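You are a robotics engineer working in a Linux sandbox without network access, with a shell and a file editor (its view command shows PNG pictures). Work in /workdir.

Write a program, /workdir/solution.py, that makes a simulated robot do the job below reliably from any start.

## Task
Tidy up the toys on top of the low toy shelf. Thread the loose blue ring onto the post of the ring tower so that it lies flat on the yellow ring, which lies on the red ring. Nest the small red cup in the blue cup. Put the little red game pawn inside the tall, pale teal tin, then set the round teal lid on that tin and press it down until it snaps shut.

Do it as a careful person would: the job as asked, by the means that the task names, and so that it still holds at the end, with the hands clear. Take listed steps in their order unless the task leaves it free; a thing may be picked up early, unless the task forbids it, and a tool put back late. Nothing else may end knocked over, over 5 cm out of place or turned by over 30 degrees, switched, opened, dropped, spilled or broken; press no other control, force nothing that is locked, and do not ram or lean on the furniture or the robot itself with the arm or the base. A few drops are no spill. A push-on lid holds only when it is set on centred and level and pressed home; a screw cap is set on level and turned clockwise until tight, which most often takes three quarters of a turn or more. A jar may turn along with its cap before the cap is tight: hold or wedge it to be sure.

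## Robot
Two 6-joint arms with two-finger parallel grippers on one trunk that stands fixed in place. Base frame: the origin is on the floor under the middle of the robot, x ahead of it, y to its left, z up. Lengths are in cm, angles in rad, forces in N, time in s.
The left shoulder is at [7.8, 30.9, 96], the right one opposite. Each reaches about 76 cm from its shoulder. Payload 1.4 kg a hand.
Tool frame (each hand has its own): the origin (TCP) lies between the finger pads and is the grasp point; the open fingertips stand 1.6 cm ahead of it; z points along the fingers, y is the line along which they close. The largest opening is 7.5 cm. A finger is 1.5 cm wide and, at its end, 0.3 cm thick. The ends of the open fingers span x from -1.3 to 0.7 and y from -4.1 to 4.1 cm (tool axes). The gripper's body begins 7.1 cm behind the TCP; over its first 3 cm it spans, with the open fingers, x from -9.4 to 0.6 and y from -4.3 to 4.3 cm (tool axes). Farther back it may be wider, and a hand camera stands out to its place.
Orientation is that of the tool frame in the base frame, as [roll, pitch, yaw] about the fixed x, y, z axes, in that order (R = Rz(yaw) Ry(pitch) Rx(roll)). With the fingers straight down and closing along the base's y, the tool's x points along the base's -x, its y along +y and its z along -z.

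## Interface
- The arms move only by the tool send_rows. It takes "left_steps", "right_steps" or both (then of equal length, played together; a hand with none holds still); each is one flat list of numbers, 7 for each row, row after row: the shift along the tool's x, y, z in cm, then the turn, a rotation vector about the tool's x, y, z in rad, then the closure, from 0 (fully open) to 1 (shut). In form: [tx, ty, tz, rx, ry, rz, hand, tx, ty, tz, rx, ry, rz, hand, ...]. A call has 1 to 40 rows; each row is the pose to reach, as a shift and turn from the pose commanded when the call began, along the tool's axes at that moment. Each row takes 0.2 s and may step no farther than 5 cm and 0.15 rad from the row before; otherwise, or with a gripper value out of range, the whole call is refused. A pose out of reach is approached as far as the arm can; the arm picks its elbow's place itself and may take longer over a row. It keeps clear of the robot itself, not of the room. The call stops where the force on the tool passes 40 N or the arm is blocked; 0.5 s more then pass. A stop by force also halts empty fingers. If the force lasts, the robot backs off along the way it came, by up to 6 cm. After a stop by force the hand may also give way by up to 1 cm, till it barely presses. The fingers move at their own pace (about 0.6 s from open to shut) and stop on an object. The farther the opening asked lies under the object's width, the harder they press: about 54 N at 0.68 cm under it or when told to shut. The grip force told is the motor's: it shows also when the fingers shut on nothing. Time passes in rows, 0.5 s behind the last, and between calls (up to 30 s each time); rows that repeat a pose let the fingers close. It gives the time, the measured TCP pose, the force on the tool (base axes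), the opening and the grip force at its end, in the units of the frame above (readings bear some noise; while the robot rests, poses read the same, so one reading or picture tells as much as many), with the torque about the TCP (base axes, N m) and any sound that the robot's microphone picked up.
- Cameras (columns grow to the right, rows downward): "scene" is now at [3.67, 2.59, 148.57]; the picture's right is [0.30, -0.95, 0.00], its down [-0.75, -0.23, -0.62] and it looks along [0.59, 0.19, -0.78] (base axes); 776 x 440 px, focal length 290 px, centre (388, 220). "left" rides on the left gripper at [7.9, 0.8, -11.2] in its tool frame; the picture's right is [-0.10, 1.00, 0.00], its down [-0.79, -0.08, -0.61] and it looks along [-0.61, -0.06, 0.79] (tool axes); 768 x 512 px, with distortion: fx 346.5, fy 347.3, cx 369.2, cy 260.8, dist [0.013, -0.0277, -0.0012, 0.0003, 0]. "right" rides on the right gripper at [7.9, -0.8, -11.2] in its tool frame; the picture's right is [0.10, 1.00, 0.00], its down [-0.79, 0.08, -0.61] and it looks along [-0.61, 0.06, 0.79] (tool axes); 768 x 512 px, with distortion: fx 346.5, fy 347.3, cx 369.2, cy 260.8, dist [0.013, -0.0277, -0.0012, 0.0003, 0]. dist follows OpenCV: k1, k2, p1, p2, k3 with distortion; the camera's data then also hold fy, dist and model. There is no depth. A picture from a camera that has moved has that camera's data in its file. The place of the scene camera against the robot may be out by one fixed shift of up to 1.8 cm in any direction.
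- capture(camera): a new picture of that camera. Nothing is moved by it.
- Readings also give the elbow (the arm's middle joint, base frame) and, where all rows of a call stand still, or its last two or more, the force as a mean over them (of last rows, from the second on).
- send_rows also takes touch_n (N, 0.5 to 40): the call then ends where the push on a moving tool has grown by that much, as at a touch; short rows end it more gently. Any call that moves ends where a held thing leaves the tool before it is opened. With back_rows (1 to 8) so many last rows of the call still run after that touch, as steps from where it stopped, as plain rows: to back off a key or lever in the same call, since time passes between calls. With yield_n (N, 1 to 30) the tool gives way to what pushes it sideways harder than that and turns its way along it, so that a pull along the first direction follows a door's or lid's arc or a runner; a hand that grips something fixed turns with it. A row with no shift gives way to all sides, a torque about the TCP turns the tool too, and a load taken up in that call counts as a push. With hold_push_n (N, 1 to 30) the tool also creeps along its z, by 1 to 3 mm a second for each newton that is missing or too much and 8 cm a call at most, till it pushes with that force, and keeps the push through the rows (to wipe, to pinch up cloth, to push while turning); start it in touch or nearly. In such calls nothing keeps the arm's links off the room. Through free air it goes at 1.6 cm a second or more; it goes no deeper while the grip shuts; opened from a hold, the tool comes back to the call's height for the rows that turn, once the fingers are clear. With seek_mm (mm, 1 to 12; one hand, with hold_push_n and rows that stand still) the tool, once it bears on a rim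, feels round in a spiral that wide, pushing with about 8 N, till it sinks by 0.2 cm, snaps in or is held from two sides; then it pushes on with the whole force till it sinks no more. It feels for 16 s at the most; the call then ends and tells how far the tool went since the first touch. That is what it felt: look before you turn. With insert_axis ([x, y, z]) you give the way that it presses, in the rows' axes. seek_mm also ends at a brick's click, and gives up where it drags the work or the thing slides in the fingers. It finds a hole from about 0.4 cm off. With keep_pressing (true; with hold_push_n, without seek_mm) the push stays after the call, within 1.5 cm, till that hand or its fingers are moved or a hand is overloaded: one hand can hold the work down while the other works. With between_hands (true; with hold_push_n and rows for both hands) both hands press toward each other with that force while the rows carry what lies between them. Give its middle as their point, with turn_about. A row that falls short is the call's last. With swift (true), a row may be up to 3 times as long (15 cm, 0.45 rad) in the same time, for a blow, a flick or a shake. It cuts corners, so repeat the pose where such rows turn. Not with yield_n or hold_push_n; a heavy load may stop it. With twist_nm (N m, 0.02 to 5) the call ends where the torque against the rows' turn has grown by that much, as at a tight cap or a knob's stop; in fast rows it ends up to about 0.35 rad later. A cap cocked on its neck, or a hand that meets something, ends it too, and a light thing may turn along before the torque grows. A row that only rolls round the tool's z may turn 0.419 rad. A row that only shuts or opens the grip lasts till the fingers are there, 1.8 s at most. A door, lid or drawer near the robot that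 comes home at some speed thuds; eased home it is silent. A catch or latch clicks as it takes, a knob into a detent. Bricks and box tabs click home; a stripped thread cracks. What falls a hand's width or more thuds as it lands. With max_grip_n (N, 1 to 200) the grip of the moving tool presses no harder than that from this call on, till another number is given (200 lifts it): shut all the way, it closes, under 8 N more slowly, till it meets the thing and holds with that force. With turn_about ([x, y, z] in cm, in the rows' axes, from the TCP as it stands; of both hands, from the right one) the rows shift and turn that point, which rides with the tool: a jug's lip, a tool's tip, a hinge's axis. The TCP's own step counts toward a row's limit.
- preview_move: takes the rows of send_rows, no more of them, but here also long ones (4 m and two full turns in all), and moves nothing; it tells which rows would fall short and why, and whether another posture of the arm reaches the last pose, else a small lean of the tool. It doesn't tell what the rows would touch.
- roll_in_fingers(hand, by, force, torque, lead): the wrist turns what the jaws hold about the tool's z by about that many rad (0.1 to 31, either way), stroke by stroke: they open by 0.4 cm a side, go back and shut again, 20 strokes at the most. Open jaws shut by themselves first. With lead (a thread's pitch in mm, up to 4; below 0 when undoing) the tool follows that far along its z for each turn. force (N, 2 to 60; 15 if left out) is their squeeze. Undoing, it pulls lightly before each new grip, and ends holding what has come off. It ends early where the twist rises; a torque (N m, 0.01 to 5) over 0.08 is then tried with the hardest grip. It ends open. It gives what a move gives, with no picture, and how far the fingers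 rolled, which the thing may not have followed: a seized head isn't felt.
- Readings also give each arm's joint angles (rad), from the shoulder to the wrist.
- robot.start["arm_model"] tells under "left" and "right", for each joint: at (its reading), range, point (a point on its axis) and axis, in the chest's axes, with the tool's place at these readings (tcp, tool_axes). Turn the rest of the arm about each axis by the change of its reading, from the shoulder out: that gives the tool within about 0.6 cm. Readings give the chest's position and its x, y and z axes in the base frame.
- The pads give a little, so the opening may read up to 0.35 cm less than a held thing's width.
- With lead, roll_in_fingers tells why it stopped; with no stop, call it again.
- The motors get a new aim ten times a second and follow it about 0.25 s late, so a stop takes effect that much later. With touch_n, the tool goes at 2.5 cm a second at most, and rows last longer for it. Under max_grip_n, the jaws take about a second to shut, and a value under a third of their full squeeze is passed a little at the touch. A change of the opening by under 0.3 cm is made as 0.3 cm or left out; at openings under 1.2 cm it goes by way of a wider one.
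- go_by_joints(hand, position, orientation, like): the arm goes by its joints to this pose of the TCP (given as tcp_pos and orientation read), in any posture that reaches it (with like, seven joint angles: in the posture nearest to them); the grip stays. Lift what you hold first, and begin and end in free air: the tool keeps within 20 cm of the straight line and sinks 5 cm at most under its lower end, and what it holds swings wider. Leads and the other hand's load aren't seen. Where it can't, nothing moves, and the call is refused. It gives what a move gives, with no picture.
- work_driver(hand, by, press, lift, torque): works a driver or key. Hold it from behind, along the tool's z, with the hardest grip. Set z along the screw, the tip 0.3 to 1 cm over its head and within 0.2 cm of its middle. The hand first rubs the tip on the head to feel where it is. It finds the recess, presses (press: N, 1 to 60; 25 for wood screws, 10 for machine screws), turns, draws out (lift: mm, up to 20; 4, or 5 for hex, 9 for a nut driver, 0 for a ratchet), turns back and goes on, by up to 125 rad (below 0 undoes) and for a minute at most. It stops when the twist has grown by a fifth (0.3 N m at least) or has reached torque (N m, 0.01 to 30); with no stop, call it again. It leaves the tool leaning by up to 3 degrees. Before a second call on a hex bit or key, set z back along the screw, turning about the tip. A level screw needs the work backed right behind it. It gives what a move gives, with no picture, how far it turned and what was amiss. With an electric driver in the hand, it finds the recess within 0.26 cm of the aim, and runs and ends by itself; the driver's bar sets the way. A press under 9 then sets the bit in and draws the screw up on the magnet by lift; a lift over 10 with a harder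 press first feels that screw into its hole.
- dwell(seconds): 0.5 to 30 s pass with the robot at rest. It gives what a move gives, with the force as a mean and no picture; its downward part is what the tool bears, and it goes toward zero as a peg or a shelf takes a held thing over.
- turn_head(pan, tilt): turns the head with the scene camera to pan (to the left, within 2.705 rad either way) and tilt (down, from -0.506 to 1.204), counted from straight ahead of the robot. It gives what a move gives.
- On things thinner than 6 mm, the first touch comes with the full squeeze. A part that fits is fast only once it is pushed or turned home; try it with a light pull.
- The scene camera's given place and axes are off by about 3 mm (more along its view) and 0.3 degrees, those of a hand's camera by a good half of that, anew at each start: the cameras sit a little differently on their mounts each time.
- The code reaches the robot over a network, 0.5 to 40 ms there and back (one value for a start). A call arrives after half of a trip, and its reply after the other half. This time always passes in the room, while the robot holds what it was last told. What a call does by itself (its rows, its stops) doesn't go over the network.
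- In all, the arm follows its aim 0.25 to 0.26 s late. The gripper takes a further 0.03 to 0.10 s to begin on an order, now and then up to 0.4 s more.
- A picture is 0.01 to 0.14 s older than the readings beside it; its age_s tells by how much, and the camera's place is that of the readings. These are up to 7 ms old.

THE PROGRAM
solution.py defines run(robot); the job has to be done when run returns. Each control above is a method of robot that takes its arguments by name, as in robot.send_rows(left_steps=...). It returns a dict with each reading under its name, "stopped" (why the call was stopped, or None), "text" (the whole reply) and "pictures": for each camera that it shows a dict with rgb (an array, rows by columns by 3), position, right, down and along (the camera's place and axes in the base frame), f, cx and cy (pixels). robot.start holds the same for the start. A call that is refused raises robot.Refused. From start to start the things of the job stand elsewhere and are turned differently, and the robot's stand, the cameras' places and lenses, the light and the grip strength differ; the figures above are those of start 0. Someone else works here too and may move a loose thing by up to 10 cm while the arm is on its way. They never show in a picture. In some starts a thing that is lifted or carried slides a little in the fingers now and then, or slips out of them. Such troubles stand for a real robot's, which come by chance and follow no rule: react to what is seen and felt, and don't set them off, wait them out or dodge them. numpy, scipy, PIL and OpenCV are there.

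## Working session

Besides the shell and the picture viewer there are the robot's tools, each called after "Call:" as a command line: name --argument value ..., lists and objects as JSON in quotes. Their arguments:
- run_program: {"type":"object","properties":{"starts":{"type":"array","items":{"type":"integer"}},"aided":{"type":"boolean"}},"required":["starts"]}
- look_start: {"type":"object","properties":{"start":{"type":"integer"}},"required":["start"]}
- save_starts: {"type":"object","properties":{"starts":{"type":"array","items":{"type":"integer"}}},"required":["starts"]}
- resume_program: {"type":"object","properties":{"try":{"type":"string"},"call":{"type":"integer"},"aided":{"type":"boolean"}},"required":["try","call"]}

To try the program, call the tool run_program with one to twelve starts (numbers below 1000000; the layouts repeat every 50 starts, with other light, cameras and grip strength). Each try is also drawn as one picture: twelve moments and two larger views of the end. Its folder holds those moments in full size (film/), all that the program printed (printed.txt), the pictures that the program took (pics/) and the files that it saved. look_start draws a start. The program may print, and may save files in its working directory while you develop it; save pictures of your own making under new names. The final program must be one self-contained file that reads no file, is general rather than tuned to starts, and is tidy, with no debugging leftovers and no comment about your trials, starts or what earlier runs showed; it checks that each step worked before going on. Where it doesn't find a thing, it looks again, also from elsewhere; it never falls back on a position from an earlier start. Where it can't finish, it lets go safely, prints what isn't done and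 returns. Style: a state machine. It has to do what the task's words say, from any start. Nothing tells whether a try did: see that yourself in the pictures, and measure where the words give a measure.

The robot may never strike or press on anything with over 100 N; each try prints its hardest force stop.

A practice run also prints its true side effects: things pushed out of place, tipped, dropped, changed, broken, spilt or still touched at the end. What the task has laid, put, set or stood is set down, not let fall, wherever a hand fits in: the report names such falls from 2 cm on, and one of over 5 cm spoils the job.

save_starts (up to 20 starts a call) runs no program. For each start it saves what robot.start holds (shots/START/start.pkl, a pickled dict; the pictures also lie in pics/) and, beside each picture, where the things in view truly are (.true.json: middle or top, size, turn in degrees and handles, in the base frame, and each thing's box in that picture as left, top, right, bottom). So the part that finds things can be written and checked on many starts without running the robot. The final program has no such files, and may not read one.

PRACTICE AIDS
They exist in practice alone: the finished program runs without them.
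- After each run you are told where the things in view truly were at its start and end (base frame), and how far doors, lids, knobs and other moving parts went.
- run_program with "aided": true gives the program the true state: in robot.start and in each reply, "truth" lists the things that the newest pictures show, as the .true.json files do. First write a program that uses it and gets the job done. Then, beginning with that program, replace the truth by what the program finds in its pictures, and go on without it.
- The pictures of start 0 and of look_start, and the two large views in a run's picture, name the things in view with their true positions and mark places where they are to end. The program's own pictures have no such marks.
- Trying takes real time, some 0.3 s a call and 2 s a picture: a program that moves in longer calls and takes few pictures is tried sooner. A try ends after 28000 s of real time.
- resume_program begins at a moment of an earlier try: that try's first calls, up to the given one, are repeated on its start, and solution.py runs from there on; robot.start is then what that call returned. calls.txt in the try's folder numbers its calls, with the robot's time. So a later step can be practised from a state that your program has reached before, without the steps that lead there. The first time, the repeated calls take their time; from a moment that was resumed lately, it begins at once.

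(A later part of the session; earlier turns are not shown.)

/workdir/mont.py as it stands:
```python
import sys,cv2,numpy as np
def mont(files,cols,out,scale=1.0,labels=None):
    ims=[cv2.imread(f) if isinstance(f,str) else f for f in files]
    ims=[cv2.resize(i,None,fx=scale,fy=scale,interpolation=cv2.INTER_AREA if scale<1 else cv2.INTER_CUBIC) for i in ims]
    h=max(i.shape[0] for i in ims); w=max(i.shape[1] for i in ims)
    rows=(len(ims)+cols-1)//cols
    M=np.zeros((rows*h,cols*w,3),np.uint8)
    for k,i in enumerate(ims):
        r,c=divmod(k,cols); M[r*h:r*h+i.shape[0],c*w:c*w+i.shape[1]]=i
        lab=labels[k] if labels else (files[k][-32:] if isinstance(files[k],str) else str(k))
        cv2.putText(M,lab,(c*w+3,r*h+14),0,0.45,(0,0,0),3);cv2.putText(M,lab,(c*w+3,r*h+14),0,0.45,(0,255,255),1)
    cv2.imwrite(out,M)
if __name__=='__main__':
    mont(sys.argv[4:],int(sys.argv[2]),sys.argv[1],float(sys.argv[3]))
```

```bash
cd /workdir && cat src/e_hand_shape.py src/f_hand.py src/g_plan.py
```

```text
# ----------------------------------------------------------------------------- the robot's shape

# Cuts through a finger in the tool frame: z, least x, greatest x, thickness.
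FINGER_CUTS = [(1.6, -0.4, 0.6, 0.3), (1.0, -1.2, 0.6, 0.4), (-1.05, -3.0, 0.6, 0.85),
               (-4.3, -6.8, 0.6, 2.3), (-5.3, -9.3, 0.6, 2.8), (-7.1, -9.4, 0.6, 2.8)]
# Edges of an open finger that its camera sees, as lines through points in the tool frame.
FINGER_EDGES = [[(0.6, 4.1, 1.2), (0.6, 4.49, -0.95), (0.6, 6.0, -4.65)],
                [(-4.0, 3.94, -2.2), (-2.0, 3.8, -0.1), (-1.4, 3.79, 0.6)]]


def gripper_pieces(opening):
    """Convex pieces, by their corners in the tool frame, that make up fingers and slides."""
    pieces = [box_corners((-9.4, 0.6), (-4.4, 4.4), (-5.8, -8.6))]
    for side in (-1, 1):
        cuts = [box_corners((low, high), side * (opening / 2 + np.array([0, thick])), [z])
                for z, low, high, thick in FINGER_CUTS]
        pieces += [np.vstack(pair) for pair in zip(cuts, cuts[1:])]
    return pieces


@cache
def finger_points(opening):
    """Points on the fingers' outer faces, in the tool frame."""
    cuts = np.array(FINGER_CUTS[::-1]).T
    points = []
    for z in np.arange(1.6, -5.9, -0.5):
        low, high, thick = (np.interp(z, cuts[0], column) for column in cuts[1:])
        points += [(x, side * (opening / 2 + thick), z) for side in (-1, 1)
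                   for x in np.linspace(low, high, int(high - low) + 2)]
    return np.array(points)


# Balls (x, y, z, radius) in the tool frame that take in the gripper's body and its camera.
BODY_BALLS = np.array(
    [(x, y, -6.6, 0.5) for x in np.linspace(-8.9, 0.1, 10) for y in np.linspace(-3.9, 3.9, 9)]
    + [(x, y, -9.0, 1.2) for x in np.linspace(-8.2, -0.6, 4) for y in (-3.2, 0, 3.2)]
    + [(x, 0, -12.0, 1.4) for x in (0.0, 2.0, 4.0, 6.0)]
    + [(8.5, y, -12.0, 2.3) for y in (-0.8, 0.8)]
    + [(-4.4, 0, z, 3.4) for z in (-11.0, -14.0)])


class Arm:
    """Kinematics. The joints are swing, shoulder, elbow, wrist pitch, wrist side and roll."""
    SHOULDER_OUT, UPPER, FORE, FORE_BEND, WRIST, HAND, TCP_ASIDE = 2.0, 26.4, 25.22, 0.2402, 7.4, 16.63, 4.4
    LOW = np.array([-2.0, -1.53, 0.47, -1.53, -1.53, -2.05])
    HIGH = np.array([2.0, 2.05, 3.05, 1.53, 1.53, 2.05])

    def __init__(self, start, side):
        points = np.array(start["arm_model"][side]["point"]) + start["chest position"]
        self.base = np.r_[points[0, :2], points[1, 2]]

    def chain(self, joints):
        """The tool's pose, the joints' places and their axes."""
        swing, shoulder, elbow, pitch, side, roll = joints
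        out = np.array([np.cos(swing), np.sin(swing), 0])
        aside = np.array([-out[1], out[0], 0])

        def leaning(angle):
            return np.sin(angle) * out + np.cos(angle) * UP

        link, under = leaning(shoulder + elbow + pitch), leaning(shoulder + elbow + pitch + np.pi / 2)
        places = np.cumsum([self.base, self.SHOULDER_OUT * out, self.UPPER * leaning(shoulder),
                            self.FORE * leaning(shoulder + elbow - self.FORE_BEND),
                            self.WRIST * link, np.zeros(3)], axis=0)
        z = np.cos(side) * link + np.sin(side) * aside
        across = np.cos(side) * aside - np.sin(side) * link
        x = np.cos(roll) * under + np.sin(roll) * across
        y = np.cos(roll) * across - np.sin(roll) * under
        pose = frame(places[5] + self.HAND * z + self.TCP_ASIDE * x, np.column_stack([x, y, z]))
        return pose, places, np.array([UP, aside, aside, aside, -under, z])

    def pose(self, joints):
        return self.chain(joints)[0]

    def joints(self, pose, least_elbow=FORE_BEND):
        """The joints for a pose; for one beyond reach, those that stretch toward it."""
        x, _, z, place = pose[:3].T
        wrist = place - self.HAND * z - self.TCP_ASIDE * x - self.base
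        swing = np.arctan2(wrist[1], wrist[0])
        out = np.array([np.cos(swing), np.sin(swing), 0])
        aside = np.array([-out[1], out[0], 0])
        side, lean = np.arcsin(z @ aside), np.arctan2(z @ out, z[2]) % (2 * np.pi)
        link, under = np.sin(lean) * out + np.cos(lean) * UP, np.cos(lean) * out - np.sin(lean) * UP
        roll = np.arctan2(x @ (np.cos(side) * aside - np.sin(side) * link), x @ under)
        far = wrist @ out - self.SHOULDER_OUT - self.WRIST * np.sin(lean)
        high = wrist[2] - self.WRIST * np.cos(lean)
        cosine = (far ** 2 + high ** 2 - self.UPPER ** 2 - self.FORE ** 2) / (2 * self.UPPER * self.FORE)
        bend = max(np.arccos(np.clip(cosine, -1, 1)), least_elbow - self.FORE_BEND)
        shoulder = np.arctan2(far, high) - np.arctan2(self.FORE * np.sin(bend),
                                                      self.UPPER + self.FORE * np.cos(bend))
        elbow = bend + self.FORE_BEND
        return np.array([swing, shoulder, elbow, lean - shoulder - elbow, side, roll])

    def leeway(self, joints):
        """How far the joints are from their limits. For the elbow, the reach that is left counts."""
        spare_reach = (joints[2] - self.FORE_BEND) ** 2 / 2 - 0.01
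        return float(min(*(joints - self.LOW), *(self.HIGH - joints), spare_reach))

    def link_balls(self, joints):
        """Balls (x, y, z, radius) that take in the forearm and the wrist."""
        _, places, axes = self.chain(joints)
        middles = [(places[2] + places[3]) / 2, places[3], places[4], places[4] + 6.5 * axes[4]]
        return np.c_[middles, [4.0, 5.0, 4.5, 5.0]]

    def jacobian(self, joints):
        pose, places, axes = self.chain(joints)
        return np.vstack([np.cross(axes, pose[:3, 3] - places).T, axes.T])


def tool_axes(tilt, heading):
    """Fingers down, then leaning by tilt toward the heading; they close along a level line."""
    return turn(heading * UP) @ turn([0, -tilt, 0]) @ np.diag([-1.0, 1.0, -1.0])



# ----------------------------------------------------------------------------- a hand

STIFFNESS = np.array([8000, 8000, 8000, 2000, 1000, 1000])  # N cm / rad
FRICTION_LAG = np.array([0.004, 0.015, 0.007, 0.009, 0.003, 0.003])  # at a reach of 50 cm
STRETCHED_ELBOW = 0.8
BACKLASH = np.array([0.0017, 0.0006, 0.0003, 0.0004, 0.0009, 0.0005])
WOBBLE = spread(0.2, 0.2, 0.005, 0.005)
RUN_UP = 2.8


class Setback(Exception):
    """A step has not worked out."""


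class Hand:
    """An arm with its gripper and camera.

    The tool's true pose follows from the joints' readings and twelve errors: an offset for each
    joint and a change of the pose as a whole. A Kalman filter learns them from the pictures.
    """

    def __init__(self, robot, side):
        self.robot, self.side, self.reply = robot, side, robot.start
        self.arm = Arm(robot.start, side)
        self.inward = 1 if side == "right" else -1
        self.aim = self.arm.pose(self.joints)
        self.mount = inverse(self.aim) @ View(robot.start["pictures"][side]).pose
        self.way = np.ones(6)
        self.trim = np.zeros(3)
        self.sounds = ""
        self.opening = FULL_OPENING
        self.errors = np.zeros(12)
        slopes = self.arm.jacobian([0, 0.3, 1.6, 1.0, 0, 0])[:3]
        offsets = np.linalg.inv(np.eye(6) / 0.07 ** 2 + slopes.T @ slopes / 0.8 ** 2)
        self.doubt = block_diag(offsets, spread(1.5, 0.3, 0.004, 0.008))
        self.has_looked = False

    # ---- where it is

    def take(self, reply):
        self.reply = reply
        self.listen(reply)

    def listen(self, reply):
        self.sounds += str(reply.get("heard") or "")

    def reading(self, name):
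        return self.reply[f"{self.side}_{name}"]

    @property
    def joints(self):
        swing, shoulder, _, elbow, pitch, side, roll = self.reading("joint angles")
        return np.array([self.inward * swing, shoulder, elbow, pitch,
                         self.inward * (np.pi / 2 - side), self.inward * roll])

    @property
    def offsets(self):
        return self.errors[:6] - BACKLASH * self.way

    def pose_at(self, joints):
        return nudged(self.arm.pose(joints + self.offsets), self.errors[6:])

    @property
    def pose(self):
        return self.pose_at(self.joints)

    def joints_for(self, pose):
        least_elbow = Arm.LOW[2] + max(self.offsets[2], 0)
        return self.arm.joints(nudged(pose, -self.errors[6:]), least_elbow) - self.offsets

    def leeway(self, pose):
        joints = self.joints_for(pose)
        return min(self.arm.leeway(joints), self.arm.leeway(joints + self.offsets))

    def error_slopes(self):
        return np.c_[self.arm.jacobian(self.joints + self.offsets), np.eye(6)]

    def pose_doubt(self):
        return self.error_slopes() @ self.doubt @ self.error_slopes().T

    def learn(self, pose, doubt):
        """Takes in the tool's pose as a picture has shown it."""
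        gain = self.doubt @ self.error_slopes().T @ np.linalg.inv(self.pose_doubt())
        self.doubt = self.doubt + gain @ (doubt - self.pose_doubt()) @ gain.T
        self.errors += gain @ change_to(pose, self.pose)
        self.errors[6:] += change_to(pose, self.pose)
        self.has_looked = True

    # ---- its camera

    def view(self):
        reply = self.robot.capture(camera=self.side)
        self.listen(reply)
        view = View(reply["pictures"][self.side])
        view.pose = self.pose @ self.mount
        if not self.has_looked:
            self.find_fingers(view)
        for piece in gripper_pieces(self.reading("gripper_width")):
            view.paint(view.blind, carry(self.pose, piece), margin=6)
        return view

    def find_fingers(self, view):
        """Corrects the camera's place on the gripper by the edges of the open fingers."""
        tool, total = self.pose, np.zeros(3)
        for reach in (16, 10, 6, 4):
            rows, misses = [], []
            for edge, side in ((edge, side) for edge in FINGER_EDGES for side in (-1, 1)):
                line = np.vstack([np.linspace(*ends, 8, endpoint=False) for ends in zip(edge, edge[1:])])
                points = carry(tool, line * [1, side, 1])
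                pixels = view.project(points)
                normals = np.gradient(pixels, axis=0)[:, ::-1] * [side, -side]
                normals /= np.linalg.norm(normals, axis=1)[:, None]
                offsets = find_edges(view, "dark", pixels, normals, reach)
                rows.extend(-pixel_slopes(view, points, normals)[np.isfinite(offsets)])
                misses.extend(offsets[np.isfinite(offsets)])
            step, _ = robust_step(np.reshape(rows, (-1, 3)), np.array(misses), np.eye(3) / 0.15 ** 2,
                                  total, reach)
            total += step
            view.pose = shifted(view.pose, step)
        self.mount = inverse(tool) @ view.pose

    # ---- its moves

    def send(self, poses, **options):
        """Commands the poses in turn. A stop is a setback."""
        steps = []
        for start, end in zip([self.aim, *poses], poses):
            change = change_to(end, start)
            count = int(max(length(change[:3]) / 4.5, length(change[3:]) / 0.13)) + 1
            steps += [nudged(start, change * (k + 1) / count) for k in range(count)]
        for first in range(0, len(steps), 40):
            rows = []
            for pose in steps[first:first + 40]:
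                local = inverse(self.aim) @ pose
                rows += [*local[:3, 3], *turn_vector(local[:3, :3]), 1 - self.opening / FULL_OPENING]
            self.take(self.robot.send_rows(**{f"{self.side}_steps": list(map(float, rows))}, **options))
            self.aim = pose
            if stop := self.reply["stopped"]:
                self.reset_aim()
                raise Setback(f"the {self.side} arm was stopped: {stop}")

    def reset_aim(self):
        """Makes the pose that the arm has its commanded pose, which a stop leaves unknown."""
        place, angles = self.reading("tcp_pos"), self.reading("orientation")
        self.aim = frame(place, Rotation.from_euler("xyz", angles).as_matrix())
        with suppress(self.robot.Refused):
            self.take(self.robot.go_by_joints(hand=self.side, position=place, orientation=angles,
                                              like=self.reading("joint angles")))

    def follow(self, path):
        """Takes the joints along the path, each led by the lag that its friction causes.

        A stretched arm goes slowly, for there the hand strays from its readings in quick moves.
        """
        start, lead, poses = self.joints, np.zeros(6), []
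        reach = length((self.arm.pose(path[-1])[:3, 3] - self.arm.base)[:2])
        lag = FRICTION_LAG * [1, reach / 50, 1, 1, 1, 1]
        for last, goal in zip([start, *path], path):
            count = 1 + int(np.abs(goal - last).max() / 0.02) * (min(last[2], goal[2]) < STRETCHED_ELBOW)
            for joints in np.linspace(last, goal, count + 1)[1:]:
                lead = np.clip(lead + (goal - last) / count, -lag, lag)
                poses.append(self.arm.pose(np.clip(joints + lead, Arm.LOW - 0.03, Arm.HIGH)))
        self.way = np.where(np.abs(lead) > 0.002, np.sign(lead), self.way)
        self.doubt[6:, 6:] += WOBBLE * np.clip(np.abs(path[-1] - start).max() / 0.3, 0.1, 1)
        self.send([*poses, poses[-1]])

    def swing_to(self, joints, pace=2.5):
        """Goes by the joints, easing in and out, at about pace cm a row."""
        start, self.trim = self.joints, np.zeros(3)
        poses = [self.arm.pose(between) for between in np.linspace(start, joints, 9)]
        changes = np.array([change_to(*pair) for pair in zip(poses, poses[1:])])
        extent = np.linalg.norm(changes * [1, 1, 1, 28, 28, 28], axis=1).sum()
        self.follow([start + (joints - start) * share for share in easing(extent / pace)])

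    def slide_to(self, pose, pace=0.8):
        """Goes along a straight line, easing in and out, at about pace cm a row."""
        start = self.pose
        change = change_to(shifted(pose, self.trim), start)
        extent = length(change * [1, 1, 1, 15, 15, 15])
        self.follow([np.clip(self.joints_for(nudged(start, change * share)), Arm.LOW, Arm.HIGH)
                     for share in easing(extent / pace)])

    def approach(self, pose, way_back):
        """Comes to the pose with a run-up, since the joints stick and jump in short moves.

        What friction leaves of the way is much the same each time, and is made up for in the next.
        """
        if change_to(self.pose, pose)[:3] @ way_back < 0.6 * RUN_UP:
            self.slide_to(shifted(pose, RUN_UP * way_back))
        self.slide_to(pose)
        self.trim = np.clip(self.trim + 0.6 * change_to(pose, self.pose)[:3], -0.5, 0.5)

    def push_down(self, force):
        """Aims each joint so far past its place that the tool pushes straight down."""
        aim = self.joints - self.arm.jacobian(self.joints)[2] * force / STIFFNESS
        start = self.arm.joints(self.aim)
        self.send([self.arm.pose(start + (aim - start) * share) for share in (0.25, 0.5, 0.75, 1, 1, 1)])

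    def set_fingers(self, opening, force=30):
        self.opening = opening
        self.send([self.aim] * 2, max_grip_n=force)


def easing(rows):
    """Shares of a way, one for each of at least so many rows, with a soft start and end."""
    return (1 - np.cos(np.linspace(0, np.pi, int(rows) + 3)[1:])) / 2


# ----------------------------------------------------------------------------- planning

PARKED = np.array([-0.6, -0.35, 1.85, 1.4, 0, 0])
OVERLOOKING = np.array([0.45, -0.1, 1.95, 0.95, 0, 0])
TILTS = np.radians(np.arange(10, 71, 4))
WIDE_TILTS = np.radians(np.arange(-32, 63, 6))
HEADINGS = np.radians([0, -12, 12, -25, 25, -40, 40, -60, 60])
WIDE_HEADINGS = np.radians([0, -30, 30, -60, 60, -90, 90])
SKEWS = np.radians([0, -25, 25, -50, 50])
TRAVEL_HEIGHT = SHELF_TOP + 16
STAND_OFF = 7.0
HOVER = 1.0
SPARE_REACH = 0.7
BEST_MERIT = 3.75


def grasp_pose(shelf, job, tilt, heading):
    """The tool's pose in which the fingers, leaning by tilt toward the heading, take the job's thing."""
    thing, axes = shelf.things[job.thing], tool_axes(tilt, heading)
    if job is not PAWN:
        across = axes[:, 1] - thing.axis * (axes[:, 1] @ thing.axis)
        axes = turn_onto(axes[:, 1], across / length(across)) @ axes
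    height = job.grip_height if thing.tilt < 1 else thing.height * (0.8 if thing.tilt < 2.4 else 0.35)
    pad = [0.1 - 0.42 * job.bite, 0, 1.6 - 0.91 * job.bite]
    pose = frame(thing.place + height * thing.axis - axes @ pad, axes)
    floor = SHELF_TOP + (job.rim if job.wall and shelf.is_at_target(job) else 0)
    return shifted(pose, UP * max(floor + 0.15 - carry(pose, finger_points(0))[:, 2].min(), 0))


def tool_for(hold, foot, heading):
    """The tool's pose that has the held frame upright with its origin at that place."""
    axes = tool_axes(0, heading)
    axes = turn_onto(axes @ hold[:3, 2], UP) @ axes
    return frame(foot - axes @ hold[:3, 3], axes)


def hold_under(load, tilt, ahead=0.0):
    """The frame that stands upright under the load's points while the tool leans by tilt."""
    axes = tool_axes(tilt, 0)
    points = load @ axes.T
    return frame(np.r_[points[:, :2].mean(axis=0) - [ahead, 0], points[:, 2].min()] @ axes, axes.T)


def way_back(pose):
    """The direction halfway between upward and backward along the fingers."""
    way = UP - pose[:3, 2]
    return way / length(way)


def backed(pose, distance):
    return shifted(pose, distance * way_back(pose))


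@dataclass(order=True)
class Stance:
    """A pose of the tool, with its heading and the held frame that it sets so high above a place."""
    merit: float = -np.inf
    pose: np.ndarray = field(default=None, compare=False)
    heading: float = field(default=0.0, compare=False)
    hold: np.ndarray = field(default=None, compare=False)
    height: float = field(default=0.0, compare=False)


class Planner:
    """Finds poses and ways for a hand that keep clear of the shelf, the wall and the things."""

    def __init__(self, shelf, hand):
        self.shelf, self.hand = shelf, hand

    def gaps(self, path, opening, load=None, near=None):
        """The least gap at each of the joint positions. load has points in the tool frame.

        The fingers may touch the thing named near, and then the shelf as well.
        """
        hand = self.hand
        tips = finger_points(round(opening, 1))
        tips = tips if load is None else np.vstack([tips, load])
        local = np.vstack([np.c_[tips, np.zeros(len(tips))], BODY_BALLS])
        balls = np.array([np.vstack([np.c_[carry(hand.pose_at(joints), local[:, :3]), local[:, 3]],
                                     hand.arm.link_balls(joints + hand.offsets) + [*hand.errors[6:9], 0]])
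                          for joints in path])
        points, spared = balls[..., :3], np.where(np.arange(balls.shape[1]) < len(tips), 100.0, 0)
        gaps = np.minimum(self.shelf.back - points[..., 0], self.shelf.distance(points) + spared * bool(near))
        for thing in self.shelf.things.values():
            close = np.hypot(*(points[..., :2] - thing.place[:2]).T).T < thing.radius + 9
            distances = thing.distance(points[close]) + (spared * close)[close] * (thing.name == near)
            gaps[close] = np.minimum(gaps[close], distances)
        return (gaps - balls[..., 3]).min(axis=1)

    def merit(self, poses, thing, opening):
        """How good a row of poses at the thing is. The last one is to give a view of it."""
        leeway = min(map(self.hand.leeway, poses))
        if leeway < 0.02:
            return -np.inf
        gap = self.gaps(map(self.hand.joints_for, poses), opening, near=thing.name).min()
        if gap < -0.2:
            return -np.inf
        others = [other for other in self.shelf.things.values() if other.name != thing.name]
        covered = hidden((poses[-1] @ self.hand.mount)[:3, 3], thing.points, others).mean()
        return (min(gap, 2.0) + 3 * min(gap - 0.8, 0) - 3 * covered
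                + 5 * min(leeway, 0.35) + 15 * min(leeway - 0.17, 0))

    def headings(self, place, turns=HEADINGS):
        """Headings to try at a place, each with its cost."""
        x, y, _ = place - self.hand.arm.base
        return [(np.arctan2(y, x) + turned, 0.4 * abs(turned)) for turned in turns]

    def pick_stance(self, job, tilt):
        thing, best = self.shelf.things[job.thing], Stance()
        headings = self.headings(thing.place)
        if thing.has_fallen and thing.tilt < 2.4:
            headings = [(np.arctan2(thing.axis[1], thing.axis[0]) + end + turned, 2 * abs(turned))
                        for turned in SKEWS for end in (0, np.pi)]
        for heading, cost in headings:
            if BEST_MERIT - cost > best.merit:
                pose = grasp_pose(self.shelf, job, tilt, heading)
                grip = inverse(pose) @ thing.pose
                upright_at = tilt if job is PAWN else np.arctan2(-grip[0, 2], -grip[2, 2])
                poses = [backed(pose, distance) for distance in (0, STAND_OFF / 2, STAND_OFF)]
                merit = self.merit(poses, thing, job.opening) - cost - abs(upright_at - job.best_tilt) ** 1.5 * 1.5
                best = max(best, Stance(merit, pose, heading, grip))
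        return best

    def place_stance(self, job, grip):
        target, best = self.shelf.things[job.target], Stance()
        load = Thing(job.thing, grip).points
        holds = [grip]
        if job is PAWN:
            holds = [hold_under(load, tilt, ahead) for tilt in TILTS for ahead in (-1.6, -0.8, 0, 0.8, 1.6)]
        for height, hold in sorted(((self.lowest_foot(job, hold), hold) for hold in holds),
                                   key=lambda pair: pair[0]):
            fall = max(height - job.seat - 2.5, 0) * (0.4 if job is PAWN else 1)
            for heading, cost in self.headings(target.place):
                if BEST_MERIT - cost - fall > best.merit:
                    pose = tool_for(hold, target.place + UP * height, heading)
                    hover = shifted(pose, UP * (job.rim + HOVER - height))
                    beyond = shifted(hover, turn(heading * UP) @ [SPARE_REACH, 0, RUN_UP])
                    if self.hand.leeway(pose) > 0.02:
                        poses = [beyond, hover] if job is PAWN else [beyond, pose, hover]
                        merit = self.merit(poses, target, job.release_opening)
                        best = max(best, Stance(merit - cost - fall, pose, heading, hold, height))
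        return best

    @staticmethod
    def lowest_foot(job, hold):
        """How low the held frame can go in the target before the gripper comes near its wall."""
        if not job.wall:
            return job.seat
        fingers = finger_points(job.release_opening)
        balls = np.vstack([np.c_[fingers, np.zeros(len(fingers))], BODY_BALLS])
        points = carry(inverse(hold), balls[:, :3])
        over_wall = np.abs(np.hypot(points[:, 0], points[:, 1]) - job.wall) < balls[:, 3] + 0.5
        return max(job.seat, (job.rim + 0.3 - points[:, 2] + balls[:, 3])[over_wall].max(initial=0))

    def rest_stance(self, job, grip):
        """Where the held thing is best set on the shelf: in the open, and as upright as can be."""
        shelf, best = self.shelf, Stance()
        spots = level_grid(np.arange(shelf.front + 8, shelf.back - 7, 3.0), np.arange(-21.0, 22, 3)).reshape(-1, 3)
        room = np.min([thing.distance(spots + UP) for thing in shelf.things.values()], axis=0)
        appeal = np.minimum(room, 9) - 0.1 * np.linalg.norm(spots[:, :2] - [shelf.front, 0], axis=1)
        load = Thing(job.thing, grip).points
        holds = [grip] + [hold_under(load, tilt) for tilt in WIDE_TILTS]
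        for hold in sorted(holds, key=lambda hold: -hold[:3, 2] @ grip[:3, 2]):
            askew = 5 * length(hold[:3, 2] - grip[:3, 2])
            for spot in spots[np.argsort(-appeal)[:12]]:
                for heading, cost in self.headings(spot, WIDE_HEADINGS):
                    if BEST_MERIT - cost - askew > best.merit:
                        pose = tool_for(hold, spot, heading)
                        merit = self.merit([pose, backed(pose, STAND_OFF)], Thing(job.thing, pose @ grip), job.opening)
                        best = max(best, Stance(merit - cost - askew, pose, heading, hold))
        return best

    def view_stance(self, thing):
        """Where the hand best looks at the thing from above the tall toys."""
        best = Stance()
        for tilt in (0.2, 0.4, 0.6):
            for heading, cost in self.headings(thing.place):
                axes = tool_axes(tilt, heading)
                pose = frame(thing.middle + axes[:, 2] * (TRAVEL_HEIGHT + 4 - thing.middle[2]) / axes[2, 2], axes)
                best = max(best, Stance(self.merit([pose], thing, self.hand.opening) - cost - tilt, pose))
        return best

    def retreats(self, joints, load):
        """Ways, as lists of joint positions, that lead from a place to above the tall toys."""
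        pose = self.hand.pose_at(joints)
        rise = TRAVEL_HEIGHT - carry(pose, finger_points(0) if load is None else load)[:, 2].min()
        ways = [UP - back * pose[:3, 2] for back in (0, 1, 3)]
        raised = [np.clip(self.hand.joints_for(shifted(pose, way * max(rise, 4) / way[2])),
                          Arm.LOW + 0.05, Arm.HIGH - 0.05) for way in ways]
        folded = np.r_[joints[0], PARKED[1:]]
        return [[]] * int(rise < 1.5) + [[stop] for stop in raised] + [[raised[1], folded], [folded]]

    def route(self, goal, load=None):
        """The joint positions by which the hand gets to the goal on the shortest clear way."""
        start, opening = self.hand.joints, self.hand.opening
        routes = [np.array([start, *out, *back[::-1], goal])
                  for out in self.retreats(start, load) for back in self.retreats(goal, load)]
        if length(change_to(self.hand.pose_at(goal), self.hand.pose)[:3]) < 3:
            routes.append(np.array([start, goal]))
        ends = self.gaps([start, goal], opening, load)
        shortfalls = []
        routes.sort(key=lambda route: np.linalg.norm(np.diff(route, axis=0), axis=1).sum() + 0.1 * len(route))
        for route in routes:
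            path = np.vstack([np.linspace(a, b, int(length(b - a) / 0.06) + 2) for a, b in zip(route, route[1:])])
            from_ends = np.linalg.norm(path[:, None] - [start, goal], axis=2)
            wanted = np.minimum((ends - 0.2 + 6 * from_ends).min(axis=1), 2.5)
            shortfalls.append((wanted - self.gaps(path, opening, load)).max())
            if shortfalls[-1] < 0:
                break
        if min(shortfalls) > 1.5:
            raise Setback(f"the {self.hand.side} hand has no clear way")
        return routes[np.argmin(shortfalls)][1:]


@dataclass
class Plan:
    merit: float
    hand: Hand
    tilt: float
    heading: float


def plan_job(shelf, hands, job):
    """The hand, tilt and heading with which the thing is best taken.

    A grip that can't take it to its target will do if need be, for it can be set down on the way.
    """
    plans = []
    for hand in hands:
        planner = Planner(shelf, hand)
        for tilt in WIDE_TILTS if shelf.things[job.thing].has_fallen else TILTS:
            pick = planner.pick_stance(job, tilt)
            if pick.pose is not None:
                place = max(planner.place_stance(job, pick.hold).merit, -6)
                plans.append(Plan(pick.merit + place, hand, tilt, pick.heading))
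    if not plans:
        raise Setback(f"no hand can get at the {job.thing}")
    return max(plans, key=lambda plan: plan.merit)
```

```bash
cd /workdir && cat hooks.py fallin.py mk.sh ov.py t_prop.py; ls runs | tail -12; for r in runs/030*; do echo $r; grep -v '^ ' $r/printed.txt | head -30; done
```

```text
# ---- development hooks
import pickle, sys
np.set_printoptions(precision=2, suppress=True, linewidth=200)
_NAMES={('tower ring',6.4):'ring',('ring tower',11.0):'tower',('stacking cup',5.2):'red cup',('stacking cup',6.0):'blue cup',('game pawn',2.6):'pawn',('tea caddy',10.0):'tin',('tea caddy lid',10.4):'lid'}
_LOG=open('log.txt','w'); _DATA=[]; _CALLS=[]; _T=[0.0]; _TRUTH={}; _LAST={}
def _log(*a): print('%6.1f'%_T[0],*a,file=_LOG,flush=True)
class _Robot:
    def __init__(s,r): s._r=r; s.start=r.start; s.Refused=r.Refused
    def __getattr__(s,n):
        f=getattr(s._r,n)
        def call(**k):
            rep=f(**k); _T[0]=rep.get('t',_T[0]); _LAST['rep']=rep
            _CALLS.append((n,k,{a:b for a,b in rep.items() if a not in('pictures','truth')},_LAST.get('aim')))
            if rep.get('pictures'): _LAST['pic']=list(rep['pictures'].values())[0]
            for t in rep.get('truth') or []:
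                nm=_NAMES.get((t['name'],t['size'][0]))
                if nm and 'centre' in t: _TRUTH[nm]=np.r_[t['centre'][:2],t['foot_top_z'][0],t['tilt']]
            extra={a:b for a,b in rep.items() if 'sound' in a or 'heard' in a}
            if rep.get('stopped') or extra: _log('   !',n,rep.get('stopped'),extra)
            return rep
        return call
def _wrap(cls,name,after):
    f=getattr(cls,name)
    def g(self,*a,**k):
        try: r=f(self,*a,**k)
        except Exception as e:
            after(self,a,k,e); raise
        after(self,a,k,r); return r
    setattr(cls,name,g)
def _after_look(s,a,k,r):
    h=s.hand; fit,things,view=_LAST['fit']; n=len(_DATA)
    if s.grip is not None: things=things[:-1]+[Thing(s.job.thing,view.pose@inverse(h.mount)@s.grip)]
    _DATA.append(dict(t=_T[0],pic={**_LAST['pic'],'rgb':cv2.imencode('.jpg',np.asarray(_LAST['pic']['rgb']),[1,97])[1]},cam=view.pose,things=[(t.name,t.pose,[(p.look,p.profile) for p in t.parts]) for t in things],loose=[t.name for t in things if t.is_loose],back=s.shelf.back,tool=h.pose,opening=h.reading('gripper_width'),truth=dict(_TRUTH),mount=h.mount,gain=s.shelf.gains[h.side],job=s.job and s.job.thing,held=s.grip is not None))
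    _log('  look',n,h.side,'d',fit.change[:3],np.degrees(fit.change[3:]).round(1),' '.join('%s:%d/%d'%(n,m.confirmed,m.expected) for n,m in fit.matches.items() if m.expected))
    if s.job:
        j=s.job; tg=s.shelf.things.get(j.target); th=Thing(j.thing,h.pose@s.grip) if s.grip is not None else s.shelf.things.get(j.thing)
        if th and tg:
            _log('       rel',th.place-tg.place,'lean',np.degrees(th.axis[:2]).round(1),'T%.0f'%np.degrees(th.tilt),'L'*th.is_loose,'grip',(inverse(h.pose)@th.pose)[:3,3],'true',_TRUTH[j.thing]-_TRUTH[j.target] if j.thing in _TRUTH and j.target in _TRUTH else '')
def _after_fit(s,a,k,r):
    if not isinstance(r,Exception):
        if s.hand.has_looked or _LAST.get('fitpic') is not a[0] or r[0].confirmed>_LAST['fit'][0].confirmed:
            import copy; _LAST['fit']=(r[0],r[1],copy.copy(a[0])); _LAST['fitpic']=a[0]
_wrap(Tidier,'look',_after_look); _wrap(Tidier,'fit_hand_view',_after_fit)
_wrap(Tidier,'look_from_head',lambda s,a,k,r:_log('  head',' '.join('%s%s%s%s'%(n,t.place[:2].round(1).tolist(),'T%.0f'%np.degrees(t.tilt) if t.tilt>0.1 else '','L%.1f'%(t.place[2]-70) if t.is_loose else '') for n,t in s.shelf.things.items())))
_wrap(Hand,'slide_to',lambda s,a,k,r:_log('    slide miss',change_to(s.pose,a[0])[:3],np.degrees(change_to(s.pose,a[0])[3:]).round(1),'F',s.reading('ft_force'),'w',s.reading('gripper_width')))
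_wrap(Hand,'swing_to',lambda s,a,k,r:_log('    swing',s.side,s.pose[:3,3],'miss',change_to(s.pose,s.pose_at(a[0]))[:3],'w',s.reading('gripper_width')))
_wrap(Hand,'set_fingers',lambda s,a,k,r:_log('    fingers',a,s.reading('gripper_width'),s.reading('grasp_force')))
def _after_state(nm):
    def f(s,a,k,r):
        _log(nm.upper(),'->',r)
        if nm=='plan' and r is State.REACH: p=s.plan_made; _log('  plan',s.job.thing,p.hand.side,'tilt %.0f head %.0f merit %.1f'%(np.degrees(p.tilt),np.degrees(p.heading),p.merit))
        if nm=='carry' and s.stance and s.stance.hold is not None: _log('  stance merit %.1f head %.0f height %.1f'%(s.stance.merit,np.degrees(s.stance.heading),s.stance.height))
    return f
for _s in State:
    if _s is not State.DONE: _wrap(Tidier,_s.name.lower(),_after_state(_s.name.lower()))
_run=run
def run(robot):
    try: _run(_Robot(robot))
    finally: pickle.dump(_DATA,open('data.pkl','wb')); pickle.dump(_CALLS,open('calls.pkl','wb'))

_wrap(Hand,'push_down',lambda s,a,k,r:_log('    push',a,s.pose[:3,3],'F',s.reading('ft_force'),s.sounds))

def _true(s,tag):
    s.robot.capture(camera=s.hand.side); j=s.job; d=_TRUTH[j.thing]-_TRUTH[j.target]; h=s.stance.heading; c,n=np.cos(h),np.sin(h)
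    _log('    @',tag,'along %.2f across %.2f z %.1f tilt %.0f'%(d[0]*c+d[1]*n,-d[0]*n+d[1]*c,d[2],d[3]),'target',_TRUTH[j.target],s.hand.sounds)
_ph=Tidier.press
def _press(s):
    if _TRUTH: _true(s,'set')
    return _ph(s)
Tidier.press=_press

_send=Hand.send
def _send2(s,poses,**k):
    _LAST['aim']=(s.side,s.aim,poses[-1],s.arm.joints(poses[-1]),s.joints); return _send(s,poses,**k)
Hand.send=_send2

_run2=run
def run(robot):
    try: _run2(robot)
    finally:
        if robot.start.get('truth'):
            r=_Robot(robot); _TRUTH.clear(); r.capture(camera='scene'); o=[]
            for j in JOBS:
                if j.thing in _TRUTH and j.target in _TRUTH:
                    d=_TRUTH[j.thing]-_TRUTH[j.target]; o.append('%s %.1f z%.1f t%.0f'%(j.thing,length(d[:2]),d[2],_TRUTH[j.thing][3]))
                else: o.append(j.thing+(' unseen' if j.thing not in _TRUTH else ' at %s'%_TRUTH[j.thing]))
            _log('END',' | '.join(o))

# ---- development: lets ring and cup fall into their places, and stops after the cup's job
_RD={RING:1,CUP:1}
_lower=Tidier.lower
def _lower2(s):
    if _RD.get(s.job):
        _RD[s.job]-=1; h=s.hand; j=s.job
        s.line_up(lambda: s.place_pose(j.rim+(0.5 if j is RING else 3)),UP,0.2,0.7,j.thing,j.target); h.set_fingers(7.5); s.robot.dwell(seconds=2)
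        _TRUTH.pop(j.thing,None); s.robot.capture(camera='scene'); _log('   ! DROPPED',_TRUTH.get(j.thing,0)-_TRUTH[j.target]); s.check_grip()
    return _lower(s)
Tidier.lower=_lower2
_choose=Tidier.choose
def _choose2(s):
    if CUP in s.done or s.setbacks[CUP]>7: s.park(); return State.DONE
    return _choose(s)
Tidier.choose=_choose2
#!/bin/bash
cd /workdir; cat src/*.py > built.py; cat built.py "$@" > solution.py; python -m py_compile solution.py && wc -l solution.py
from dev import *
import sys
def load(run,i):
    d=pickle.load(open(glob.glob(f'runs/{run}*/data.pkl')[0],'rb'))[i]
    pic=dict(d['pic']); pic['rgb']=cv2.imdecode(pic['rgb'],1); v=View(pic); v.pose=d['cam']; v.image=v.image*d['gain']
    things=[Thing(n,p,[Part(*x) for x in parts]) for n,p,parts in d['things']]
    for p in gripper_pieces(d['opening']): v.paint(v.blind,carry(d['tool'],p),6)
    return d,v,things
if __name__=='__main__':
    ims=[]
    for i in map(int,sys.argv[2:]):
        d,v,things=load(sys.argv[1],i); im=draw(v,things,scale=1); ims.append(im[:400,60:700].copy())
    mont(ims,2 if len(ims)<5 else 3,'v/ov.png',1.2 if len(ims)<5 else 0.95,labels=sys.argv[2:])
from ov import *
import time
ims=[]
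for r,idx in (('026_start3',(8,9,10)),('026_start5',(8,9,10)),('026_start16',(12,13,14))):
  for i in idx:
    d,v,th=load(r,i); sh=Shelf.__new__(Shelf); sh.back=d['back']; sh.front=sh.back-31; sh.things={t.name:t for t in th}; sh.shapes=dict(SHAPES)
    t0=time.time(); sh.search(v,['ring'],0.8); x=sh.things.get('ring')
    print(r,i,'%.1fs'%(time.time()-t0),x and (x.middle-sh.things['tower'].place,np.degrees(x.tilt).round(),x.axis),'true',d['truth']['ring']-d['truth']['tower'])
    ims.append(draw(v,list(sh.things.values()),scale=1)[:400,60:700].copy())
mont(ims,3,'v/ov.png',0.8)
029_start67
029_start68
029_start71
029_start72
029_start74
029_start76
030_start1
030_start13
030_start20
030_start29
030_start4
030_start9
runs/030_start1
GRASP: the left arm was stopped: stopped in row 5 (left hand): the held thing left the tool; the commanded pose is now the measured one
LOWER: the fingers do not hold the ring (opening 7.48 cm)
LOWER: the fingers do not hold the red cup (opening 7.48 cm)
GRASP: the fingers do not hold the red cup (opening 0.0 cm)
SEARCH: not to be found: red cup
SEARCH: not to be found: red cup
Done: thread the blue ring onto the post
NOT done: nest the red cup in the blue cup
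NOT done: put the pawn in the tin
NOT done: press the lid onto the tin
runs/030_start13
LOWER: the fingers do not hold the ring (opening 7.48 cm)
LOWER: the fingers do not hold the red cup (opening 7.47 cm)
SEARCH: not to be found: blue cup
SEARCH: not to be found: blue cup
SEARCH: not to be found: blue cup
Done: thread the blue ring onto the post
NOT done: nest the red cup in the blue cup
NOT done: put the pawn in the tin
NOT done: press the lid onto the tin
runs/030_start20
LOWER: the fingers do not hold the ring (opening 7.45 cm)
LOWER: the fingers do not hold the red cup (opening 7.51 cm)
SEARCH: not to be found: blue cup
SEARCH: not to be found: blue cup
Done: thread the blue ring onto the post
Done: nest the red cup in the blue cup
NOT done: put the pawn in the tin
NOT done: press the lid onto the tin
runs/030_start29
LOWER: the fingers do not hold the ring (opening 7.5 cm)
LOWER: the fingers do not hold the red cup (opening 7.49 cm)
CARRY: the blue cup does not show where it should be
SEARCH: not to be found: blue cup
SEARCH: not to be found: blue cup
Done: thread the blue ring onto the post
NOT done: nest the red cup in the blue cup
NOT done: put the pawn in the tin
NOT done: press the lid onto the tin
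runs/030_start4
LOWER: the fingers do not hold the ring (opening 7.45 cm)
LOWER: the fingers do not hold the red cup (opening 7.5 cm)
CARRY: the blue cup does not show where it should be
Done: thread the blue ring onto the post
Done: nest the red cup in the blue cup
NOT done: put the pawn in the tin
NOT done: press the lid onto the tin
runs/030_start9
LOWER: the fingers do not hold the ring (opening 7.5 cm)
LOWER: the fingers do not hold the red cup (opening 7.5 cm)
CARRY: the blue cup does not show where it should be
Done: thread the blue ring onto the post
Done: nest the red cup in the blue cup
NOT done: put the pawn in the tin
NOT done: press the lid onto the tin
```

```bash
cd /workdir && for s in 13 20 1; do echo == $s; awk '/DROPPED/{n++} n>=2' runs/030_start$s/log.txt | grep -v "swing\|slide miss" | head -34 | cut -c1-220; done
```

```text
== 13
 167.2    ! DROPPED [0.  0.  0.7 0. ]
 169.8 RECOVER -> State.SURVEY
 180.2   head plant[49.9, 50.5] tin[56.7, -13.5] tower[49.4, 13.9] pawn[40.0, -32.9] lid[52.3, -30.5] red cup[42.0, -8.6]
 181.7   head plant[49.9, 50.5] tin[56.7, -13.5] tower[49.4, 13.9] pawn[40.0, -32.9] lid[52.3, -30.5] red cup[41.3, -8.4]
 183.3   head plant[49.9, 50.5] tin[56.7, -13.5] tower[49.4, 13.9] pawn[40.0, -32.9] lid[52.3, -30.5] red cup[41.3, -8.4]
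 183.3 SURVEY -> State.CHOOSE
 183.3 CHOOSE -> State.SEARCH
 191.4   look 32 left d [-0.04  0.01  0.09] [-0.   0.1 -0. ] tin:80/102 tower:23/31 pawn:36/39 lid:58/64 red cup:32/67
 194.7   look 33 left d [ 0.09 -0.05  0.11] [-0.1 -0.1  0.1] tin:108/137 tower:187/240 lid:5/6 red cup:0/15
 198.6   look 34 left d [ 0.03  0.03 -0.12] [ 0.1 -0.3  0.1] tin:133/161 pawn:40/42 lid:64/70
 204.7   look 35 left d [0. 0. 0.] [0. 0. 0.] 
 218.5   look 36 right d [ 0.3  -0.04 -0.01] [1.  0.7 0.1] tin:137/152 lid:76/81
 218.5 SEARCH -> not to be found: blue cup
 220.2 RECOVER -> State.SURVEY
 225.3   head plant[49.9, 50.5] tin[56.6, -13.5] tower[49.4, 13.9] pawn[39.9, -32.9] lid[52.2, -30.4] red cup[40.8, -9.0]
 226.6   head plant[49.9, 50.5] tin[56.6, -13.5] tower[49.4, 13.9] pawn[39.9, -32.9] lid[52.2, -30.4] red cup[40.8, -9.0]
 228.2   head plant[49.9, 50.5] tin[56.6, -13.5] tower[49.4, 13.9] pawn[39.9, -32.9] lid[52.2, -30.4] red cup[40.8, -9.0]
 228.2 SURVEY -> State.CHOOSE
 228.2 CHOOSE -> State.SEARCH
 234.2   look 37 right d [0.18 0.04 0.03] [-1.3  0.1 -0.2] tin:150/165 tower:155/178
 247.1   look 38 left d [-0.   -0.07  0.07] [-0.1  0.2  0.1] tin:106/135 tower:186/238 lid:4/6 red cup:0/15
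 251.0   look 39 left d [-0.06  0.02 -0.09] [ 0.2 -0.  -0. ] tin:138/160 pawn:40/42 lid:62/70
 257.1   look 40 left d [0. 0. 0.] [0. 0. 0.] 
 270.7   look 41 right d [ 0.12 -0.06 -0.08] [ 0.8 -0.1  0.1] tin:140/156 lid:78/82
 270.7 SEARCH -> not to be found: blue cup
 272.3 RECOVER -> State.SURVEY
 277.4   head plant[49.9, 50.5] tin[56.6, -13.5] tower[49.4, 13.8] pawn[39.9, -32.9] lid[52.2, -30.3] red cup[40.8, -9.0]
 278.8   head plant[49.9, 50.5] tin[56.6, -13.5] tower[49.4, 13.8] pawn[39.9, -32.9] lid[52.2, -30.3] red cup[40.8, -9.0]
 280.3   head plant[49.9, 50.5] tin[56.6, -13.5] tower[49.4, 13.8] pawn[39.9, -32.9] lid[52.2, -30.3] red cup[40.8, -9.0]
 280.3 SURVEY -> State.CHOOSE
 280.3 CHOOSE -> State.SEARCH
 286.4   look 42 right d [-0.12  0.11  0.15] [-0.6  0.2 -0.1] tin:147/166 tower:157/177
 299.3   look 43 left d [ 0.04 -0.19  0.12] [-0.1  0.   0.1] tin:110/136 tower:188/236 lid:4/6 red cup:0/13
 303.2   look 44 left d [ 0.04  0.15 -0.11] [ 0.2 -0.  -0. ] tin:134/159 pawn:40/42 lid:66/70
== 20
 157.3    ! DROPPED [-0.1  0.   0.9  0. ]
 160.0 RECOVER -> State.SURVEY
 169.0   head plant[51.2, 56.5] tin[58.5, -10.9] tower[49.4, 20.1] pawn[41.4, -18.1] lid[52.5, -24.0] blue cup[40.6, -2.1]
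 170.8   head plant[51.2, 56.5] tin[58.5, -10.9] tower[49.4, 20.1] pawn[41.4, -18.1] lid[52.5, -24.0] red cup[41.3, -2.1]
 172.5   head plant[51.2, 56.5] tin[58.5, -10.9] tower[49.4, 20.1] pawn[41.4, -18.1] lid[52.5, -24.0] red cup[41.3, -2.1]
 172.5 SURVEY -> State.CHOOSE
 172.5 CHOOSE -> State.SEARCH
 178.6   look 30 left d [ 0.24 -0.02  0.19] [-0.4  0.1 -0.2] tin:95/116 pawn:38/40 lid:62/66 red cup:19/21
 181.7   look 31 left d [ 0.05 -0.07  0.12] [-0.1  0.   0.1] tin:99/118 tower:148/198 red cup:6/7
 185.9   look 32 left d [-0.13  0.15 -0.36] [ 0.4 -0.   0. ] tin:146/164 pawn:32/35 lid:70/74
 191.5   look 33 left d [ 0.03 -0.03  0.42] [-0.3 -0.4 -0.1] tower:95/105
 203.4   look 34 right d [ 0.24 -0.1   0.04] [1.1 0.  0.1] tin:123/137 lid:71/74
 203.4 SEARCH -> not to be found: blue cup
 205.2 RECOVER -> State.SURVEY
 210.4   head plant[51.2, 56.5] tin[58.4, -10.8] tower[49.5, 20.3] pawn[41.4, -18.1] lid[52.5, -24.0] red cup[41.0, -2.5]
 211.8   head plant[51.2, 56.5] tin[58.4, -10.8] tower[49.5, 20.3] pawn[41.4, -18.1] lid[52.5, -24.0] red cup[41.3, -1.8]
 213.5   head plant[51.2, 56.5] tin[58.4, -10.8] tower[49.5, 20.3] pawn[41.4, -18.1] lid[52.5, -24.0] red cup[41.3, -1.8]
 213.5 SURVEY -> State.CHOOSE
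 213.5 CHOOSE -> State.SEARCH
 219.6   look 35 right d [0.13 0.01 0.02] [-0.9 -0.1 -0. ] tin:149/169 tower:131/163
 222.2   look 36 right d [-0.02 -0.01 -0.15] [ 0.1  0.4 -0.1] tower:156/198
 226.2   look 37 right d [ 0.13 -0.08  0.22] [ 0.3 -0.1  0.1] tin:135/155 tower:66/79 lid:61/63 red cup:27/37
 239.4   look 38 left d [-0.16 -0.05  0.07] [-0.2 -0.4 -0.1] tower:103/110
 251.3   look 39 right d [-0.01 -0.05 -0.17] [ 0.3  0.1 -0. ] tin:117/132 lid:76/79
 251.3 SEARCH -> not to be found: blue cup
 253.1 RECOVER -> State.SURVEY
 258.3   head plant[51.2, 56.5] tin[58.5, -10.9] tower[49.6, 20.2] pawn[41.4, -18.1] lid[52.6, -24.0] blue cup[40.5, -1.9] red cup[40.8, -1.5]
 258.3 SURVEY -> State.CHOOSE
 258.3 CHOOSE -> State.INSPECT
 264.6   look 40 right d [-0.04  0.21 -0.08] [-0.5 -0.4 -0.2] tin:145/169 tower:46/57 lid:31/33 blue cup:45/67 red cup:12/13
 264.6        rel [ 0.07  0.5  -0.  ] lean [-0.  0.] T0  grip [ 0.89 -0.07 20.19] true [-0.1  0.   0.9  0. ]
 264.6 INSPECT -> State.CHECK
 264.6 CHECK -> State.SURVEY
 271.5   head plant[51.2, 56.5] tin[58.5, -10.8] tower[49.5, 20.2] pawn[41.4, -18.1] lid[52.6, -23.9] blue cup[40.7, -2.1]
== 1
 189.9    ! DROPPED [0.  0.  0.8 0. ]
 192.6 RECOVER -> State.SURVEY
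 203.1   head plant[54.5, 50.7] tower[57.7, 16.4] tin[64.6, -10.2] pawn[45.9, -13.8] lid[60.6, -27.6] blue cup[42.5, -6.5]
 204.7   head plant[54.5, 50.7] tower[57.7, 16.4] tin[64.6, -10.2] pawn[45.9, -13.8] lid[60.6, -27.6] blue cup[42.5, -6.5]
 206.6   head plant[54.5, 50.7] tower[57.7, 16.4] tin[64.6, -10.2] pawn[45.9, -13.8] lid[60.6, -27.6] blue cup[42.4, -6.4]
 206.6 SURVEY -> State.CHOOSE
 206.6 CHOOSE -> State.SEARCH
 215.2   look 35 left d [0.06 0.04 0.22] [-0.  0. -0.] tower:108/119 tin:88/125 pawn:29/34 lid:51/54 blue cup:15/48
 215.2 SEARCH -> State.CHOOSE
 215.2 CHOOSE -> State.INSPECT
 218.1   look 36 left d [-0.01  0.03 -0.12] [ 0.1 -0.1  0. ] tower:79/85 tin:39/59 pawn:28/32 lid:42/45 blue cup:41/55 red cup:20/25
 218.1        rel [ 0.15 -0.24  0.61] lean [-5.6  1.2] T6 L grip [-0.11  0.06 20.41] true [0.  0.  0.8 0. ]
 218.1 INSPECT -> State.PLAN
 225.4 PLAN -> State.REACH
 225.4   plan red cup right tilt 26 head 32 merit 2.5
 226.3     fingers (7.5,) 7.51 0.0
 231.9   look 37 right d [ 0.33 -0.22 -0.04] [-0.4  0.1  0.2] tower:46/52 tin:54/79 pawn:37/42 lid:61/65 blue cup:57/76 red cup:38/42
 231.9        rel [-0.19 -0.3   1.37] lean [-7.5 -1.6] T8 L grip [ 4.    1.01 15.82] true [0.  0.  0.8 0. ]
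 233.3   look 38 right d [0.09 0.04 0.13] [ 0.  -0.1  0.1] tower:42/49 tin:34/57 pawn:51/56 lid:46/50 blue cup:65/82 red cup:43/53
 233.3        rel [-0.33 -0.27  1.33] lean [-7.7 -4.7] T9 L grip [ 3.42  0.85 11.03] true [0.  0.  0.8 0. ]
 235.6   look 39 right d [0.07 0.06 0.13] [-0.1  0.1 -0. ] tower:34/39 tin:20/37 pawn:62/66 lid:17/21 blue cup:68/76 red cup:43/59
 235.6        rel [-0.48 -0.35  1.19] lean [-6.8 -5. ] T8 L grip [ 1.38 -0.05  7.4 ] true [0.  0.  0.8 0. ]
 237.3   look 40 right d [0.05 0.06 0.07] [ 0.   0.1 -0.1] tower:21/24 tin:18/37 pawn:67/71 lid:6/8 blue cup:69/75 red cup:44/64
 237.3        rel [-0.45 -0.33  1.07] lean [-6.6 -4.9] T8 L grip [ 1.07 -0.02  5.1 ] true [0.  0.  0.8 0. ]
 237.3 REACH -> State.GRASP
 243.1     fingers (0, 15) 0.0 31.7
 243.1 GRASP -> the fingers do not hold the red cup (opening 0.0 cm)
 246.0     fingers (6.1,) 6.09 0.1
 247.7 RECOVER -> State.SURVEY
 256.2   head plant[54.5, 50.7] tower[57.6, 16.3] tin[64.4, -10.3] pawn[45.8, -13.9] lid[60.4, -27.6] blue cup[43.6, -5.9]
 258.0   head plant[54.5, 50.7] tower[57.6, 16.3] tin[64.4, -10.3] pawn[45.8, -13.9] lid[60.4, -27.6] blue cup[43.6, -5.9]
 259.8   head plant[54.5, 50.7] tower[57.6, 16.3] tin[64.4, -10.3] pawn[45.8, -13.9] lid[60.4, -27.6] blue cup[43.7, -5.8]
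 259.8 SURVEY -> State.CHOOSE
 259.8 CHOOSE -> State.SEARCH
```

```bash
cd /workdir && cat dev.py; ls runs/030_start13 runs/030_start13/pics | head -80; python ov.py 030_start13 32 38 && cp v/ov.png v/a.png; python ov.py 030_start1 35 36 37 39
```

```text
import glob,json,pickle,sys
src=''.join(open(f).read() for f in sorted(glob.glob('/workdir/src/*.py')))
open('/workdir/built.py','w').write(src)
from built import *
from mont import mont
np.set_printoptions(precision=2,suppress=True,linewidth=170)
NAMES={('tower ring',6.4):'ring',('tower ring',7.8):'tower',('stacking cup',5.2):'red cup',('stacking cup',6.0):'blue cup',('game pawn',2.6):'pawn',('tea caddy',10.0):'tin',('tea caddy lid',10.4):'lid'}
def truth_things(lst):
    T={}
    for t in lst:
        n=NAMES.get((t['name'],t['size'][0]))
        if n and 'centre' in t: T[n]=np.array([*t['centre'][:2],70. if n=='tower' else t['foot_top_z'][0]])
    return T
def shot_truth(s):
    T={}
    for c in ('scene','left','right'): T.update(truth_things(json.load(open(f'/workdir/shots/{s}/pics/000_{c}.true.json'))['things']))
    return T
def shot(s): return pickle.load(open(f'/workdir/shots/{s}/start.pkl','rb'))
def rdpose(rd,k): return frame(rd[k+'_tcp_pos'],Rotation.from_euler('xyz',rd[k+'_orientation']).as_matrix())
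def draw(view,things,scale=2,reach=3):
    im=cv2.resize(np.clip(view.image[...,::-1],0,255).astype(np.uint8),None,fx=scale,fy=scale,interpolation=cv2.INTER_CUBIC)
    P=lambda p:tuple(np.round((p+0.5)*scale-0.5).astype(int).tolist())
    cs,_=cv2.findContours(cv2.resize(view.blind,None,fx=scale,fy=scale),cv2.RETR_LIST,cv2.CHAIN_APPROX_SIMPLE); cv2.drawContours(im,cs,-1,(255,0,255),1)
    for t in things:
        pts,nor,off=measure(view,t,things,reach)[:3]
        for p,o in zip(view.project(pts),off):
            cv2.circle(im,P(p),1,(0,0,255) if not np.isfinite(o) else (0,255,0) if abs(o)<1 else (0,255,255),-1)
    return im
runs/030_start13:
calls.pkl
calls.txt
data.pkl
film
film.png
log.txt
pics
printed.txt
solution.py

runs/030_start13/pics:
000_left.json
000_left.png
000_right.json
000_right.png
000_scene.json
000_scene.png
010_scene.json
010_scene.png
012_left.json
012_left.png
016_right.json
016_right.png
022_left.json
022_left.png
024_left.json
024_left.png
027_left.json
027_left.png
029_left.json
029_left.png
033_left.json
033_left.png
035_left.json
035_left.png
038_left.json
038_left.png
040_left.json
040_left.png
044_left.json
044_left.png
047_scene.json
047_scene.png
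054_scene.json
054_scene.png
058_left.json
058_left.png
061_left.json
061_left.png
064_left.json
064_left.png
066_left.json
066_left.png
068_left.json
068_left.png
072_left.json
072_left.png
075_left.json
075_left.png
077_left.json
077_left.png
080_left.json
080_left.png
085_left.json
085_left.png
090_left.json
090_left.png
095_scene.json
095_scene.png
098_left.json
098_left.png
101_left.json
101_left.png
103_left.json
103_left.png
105_left.json
105_left.png
109_left.json
109_left.png
```

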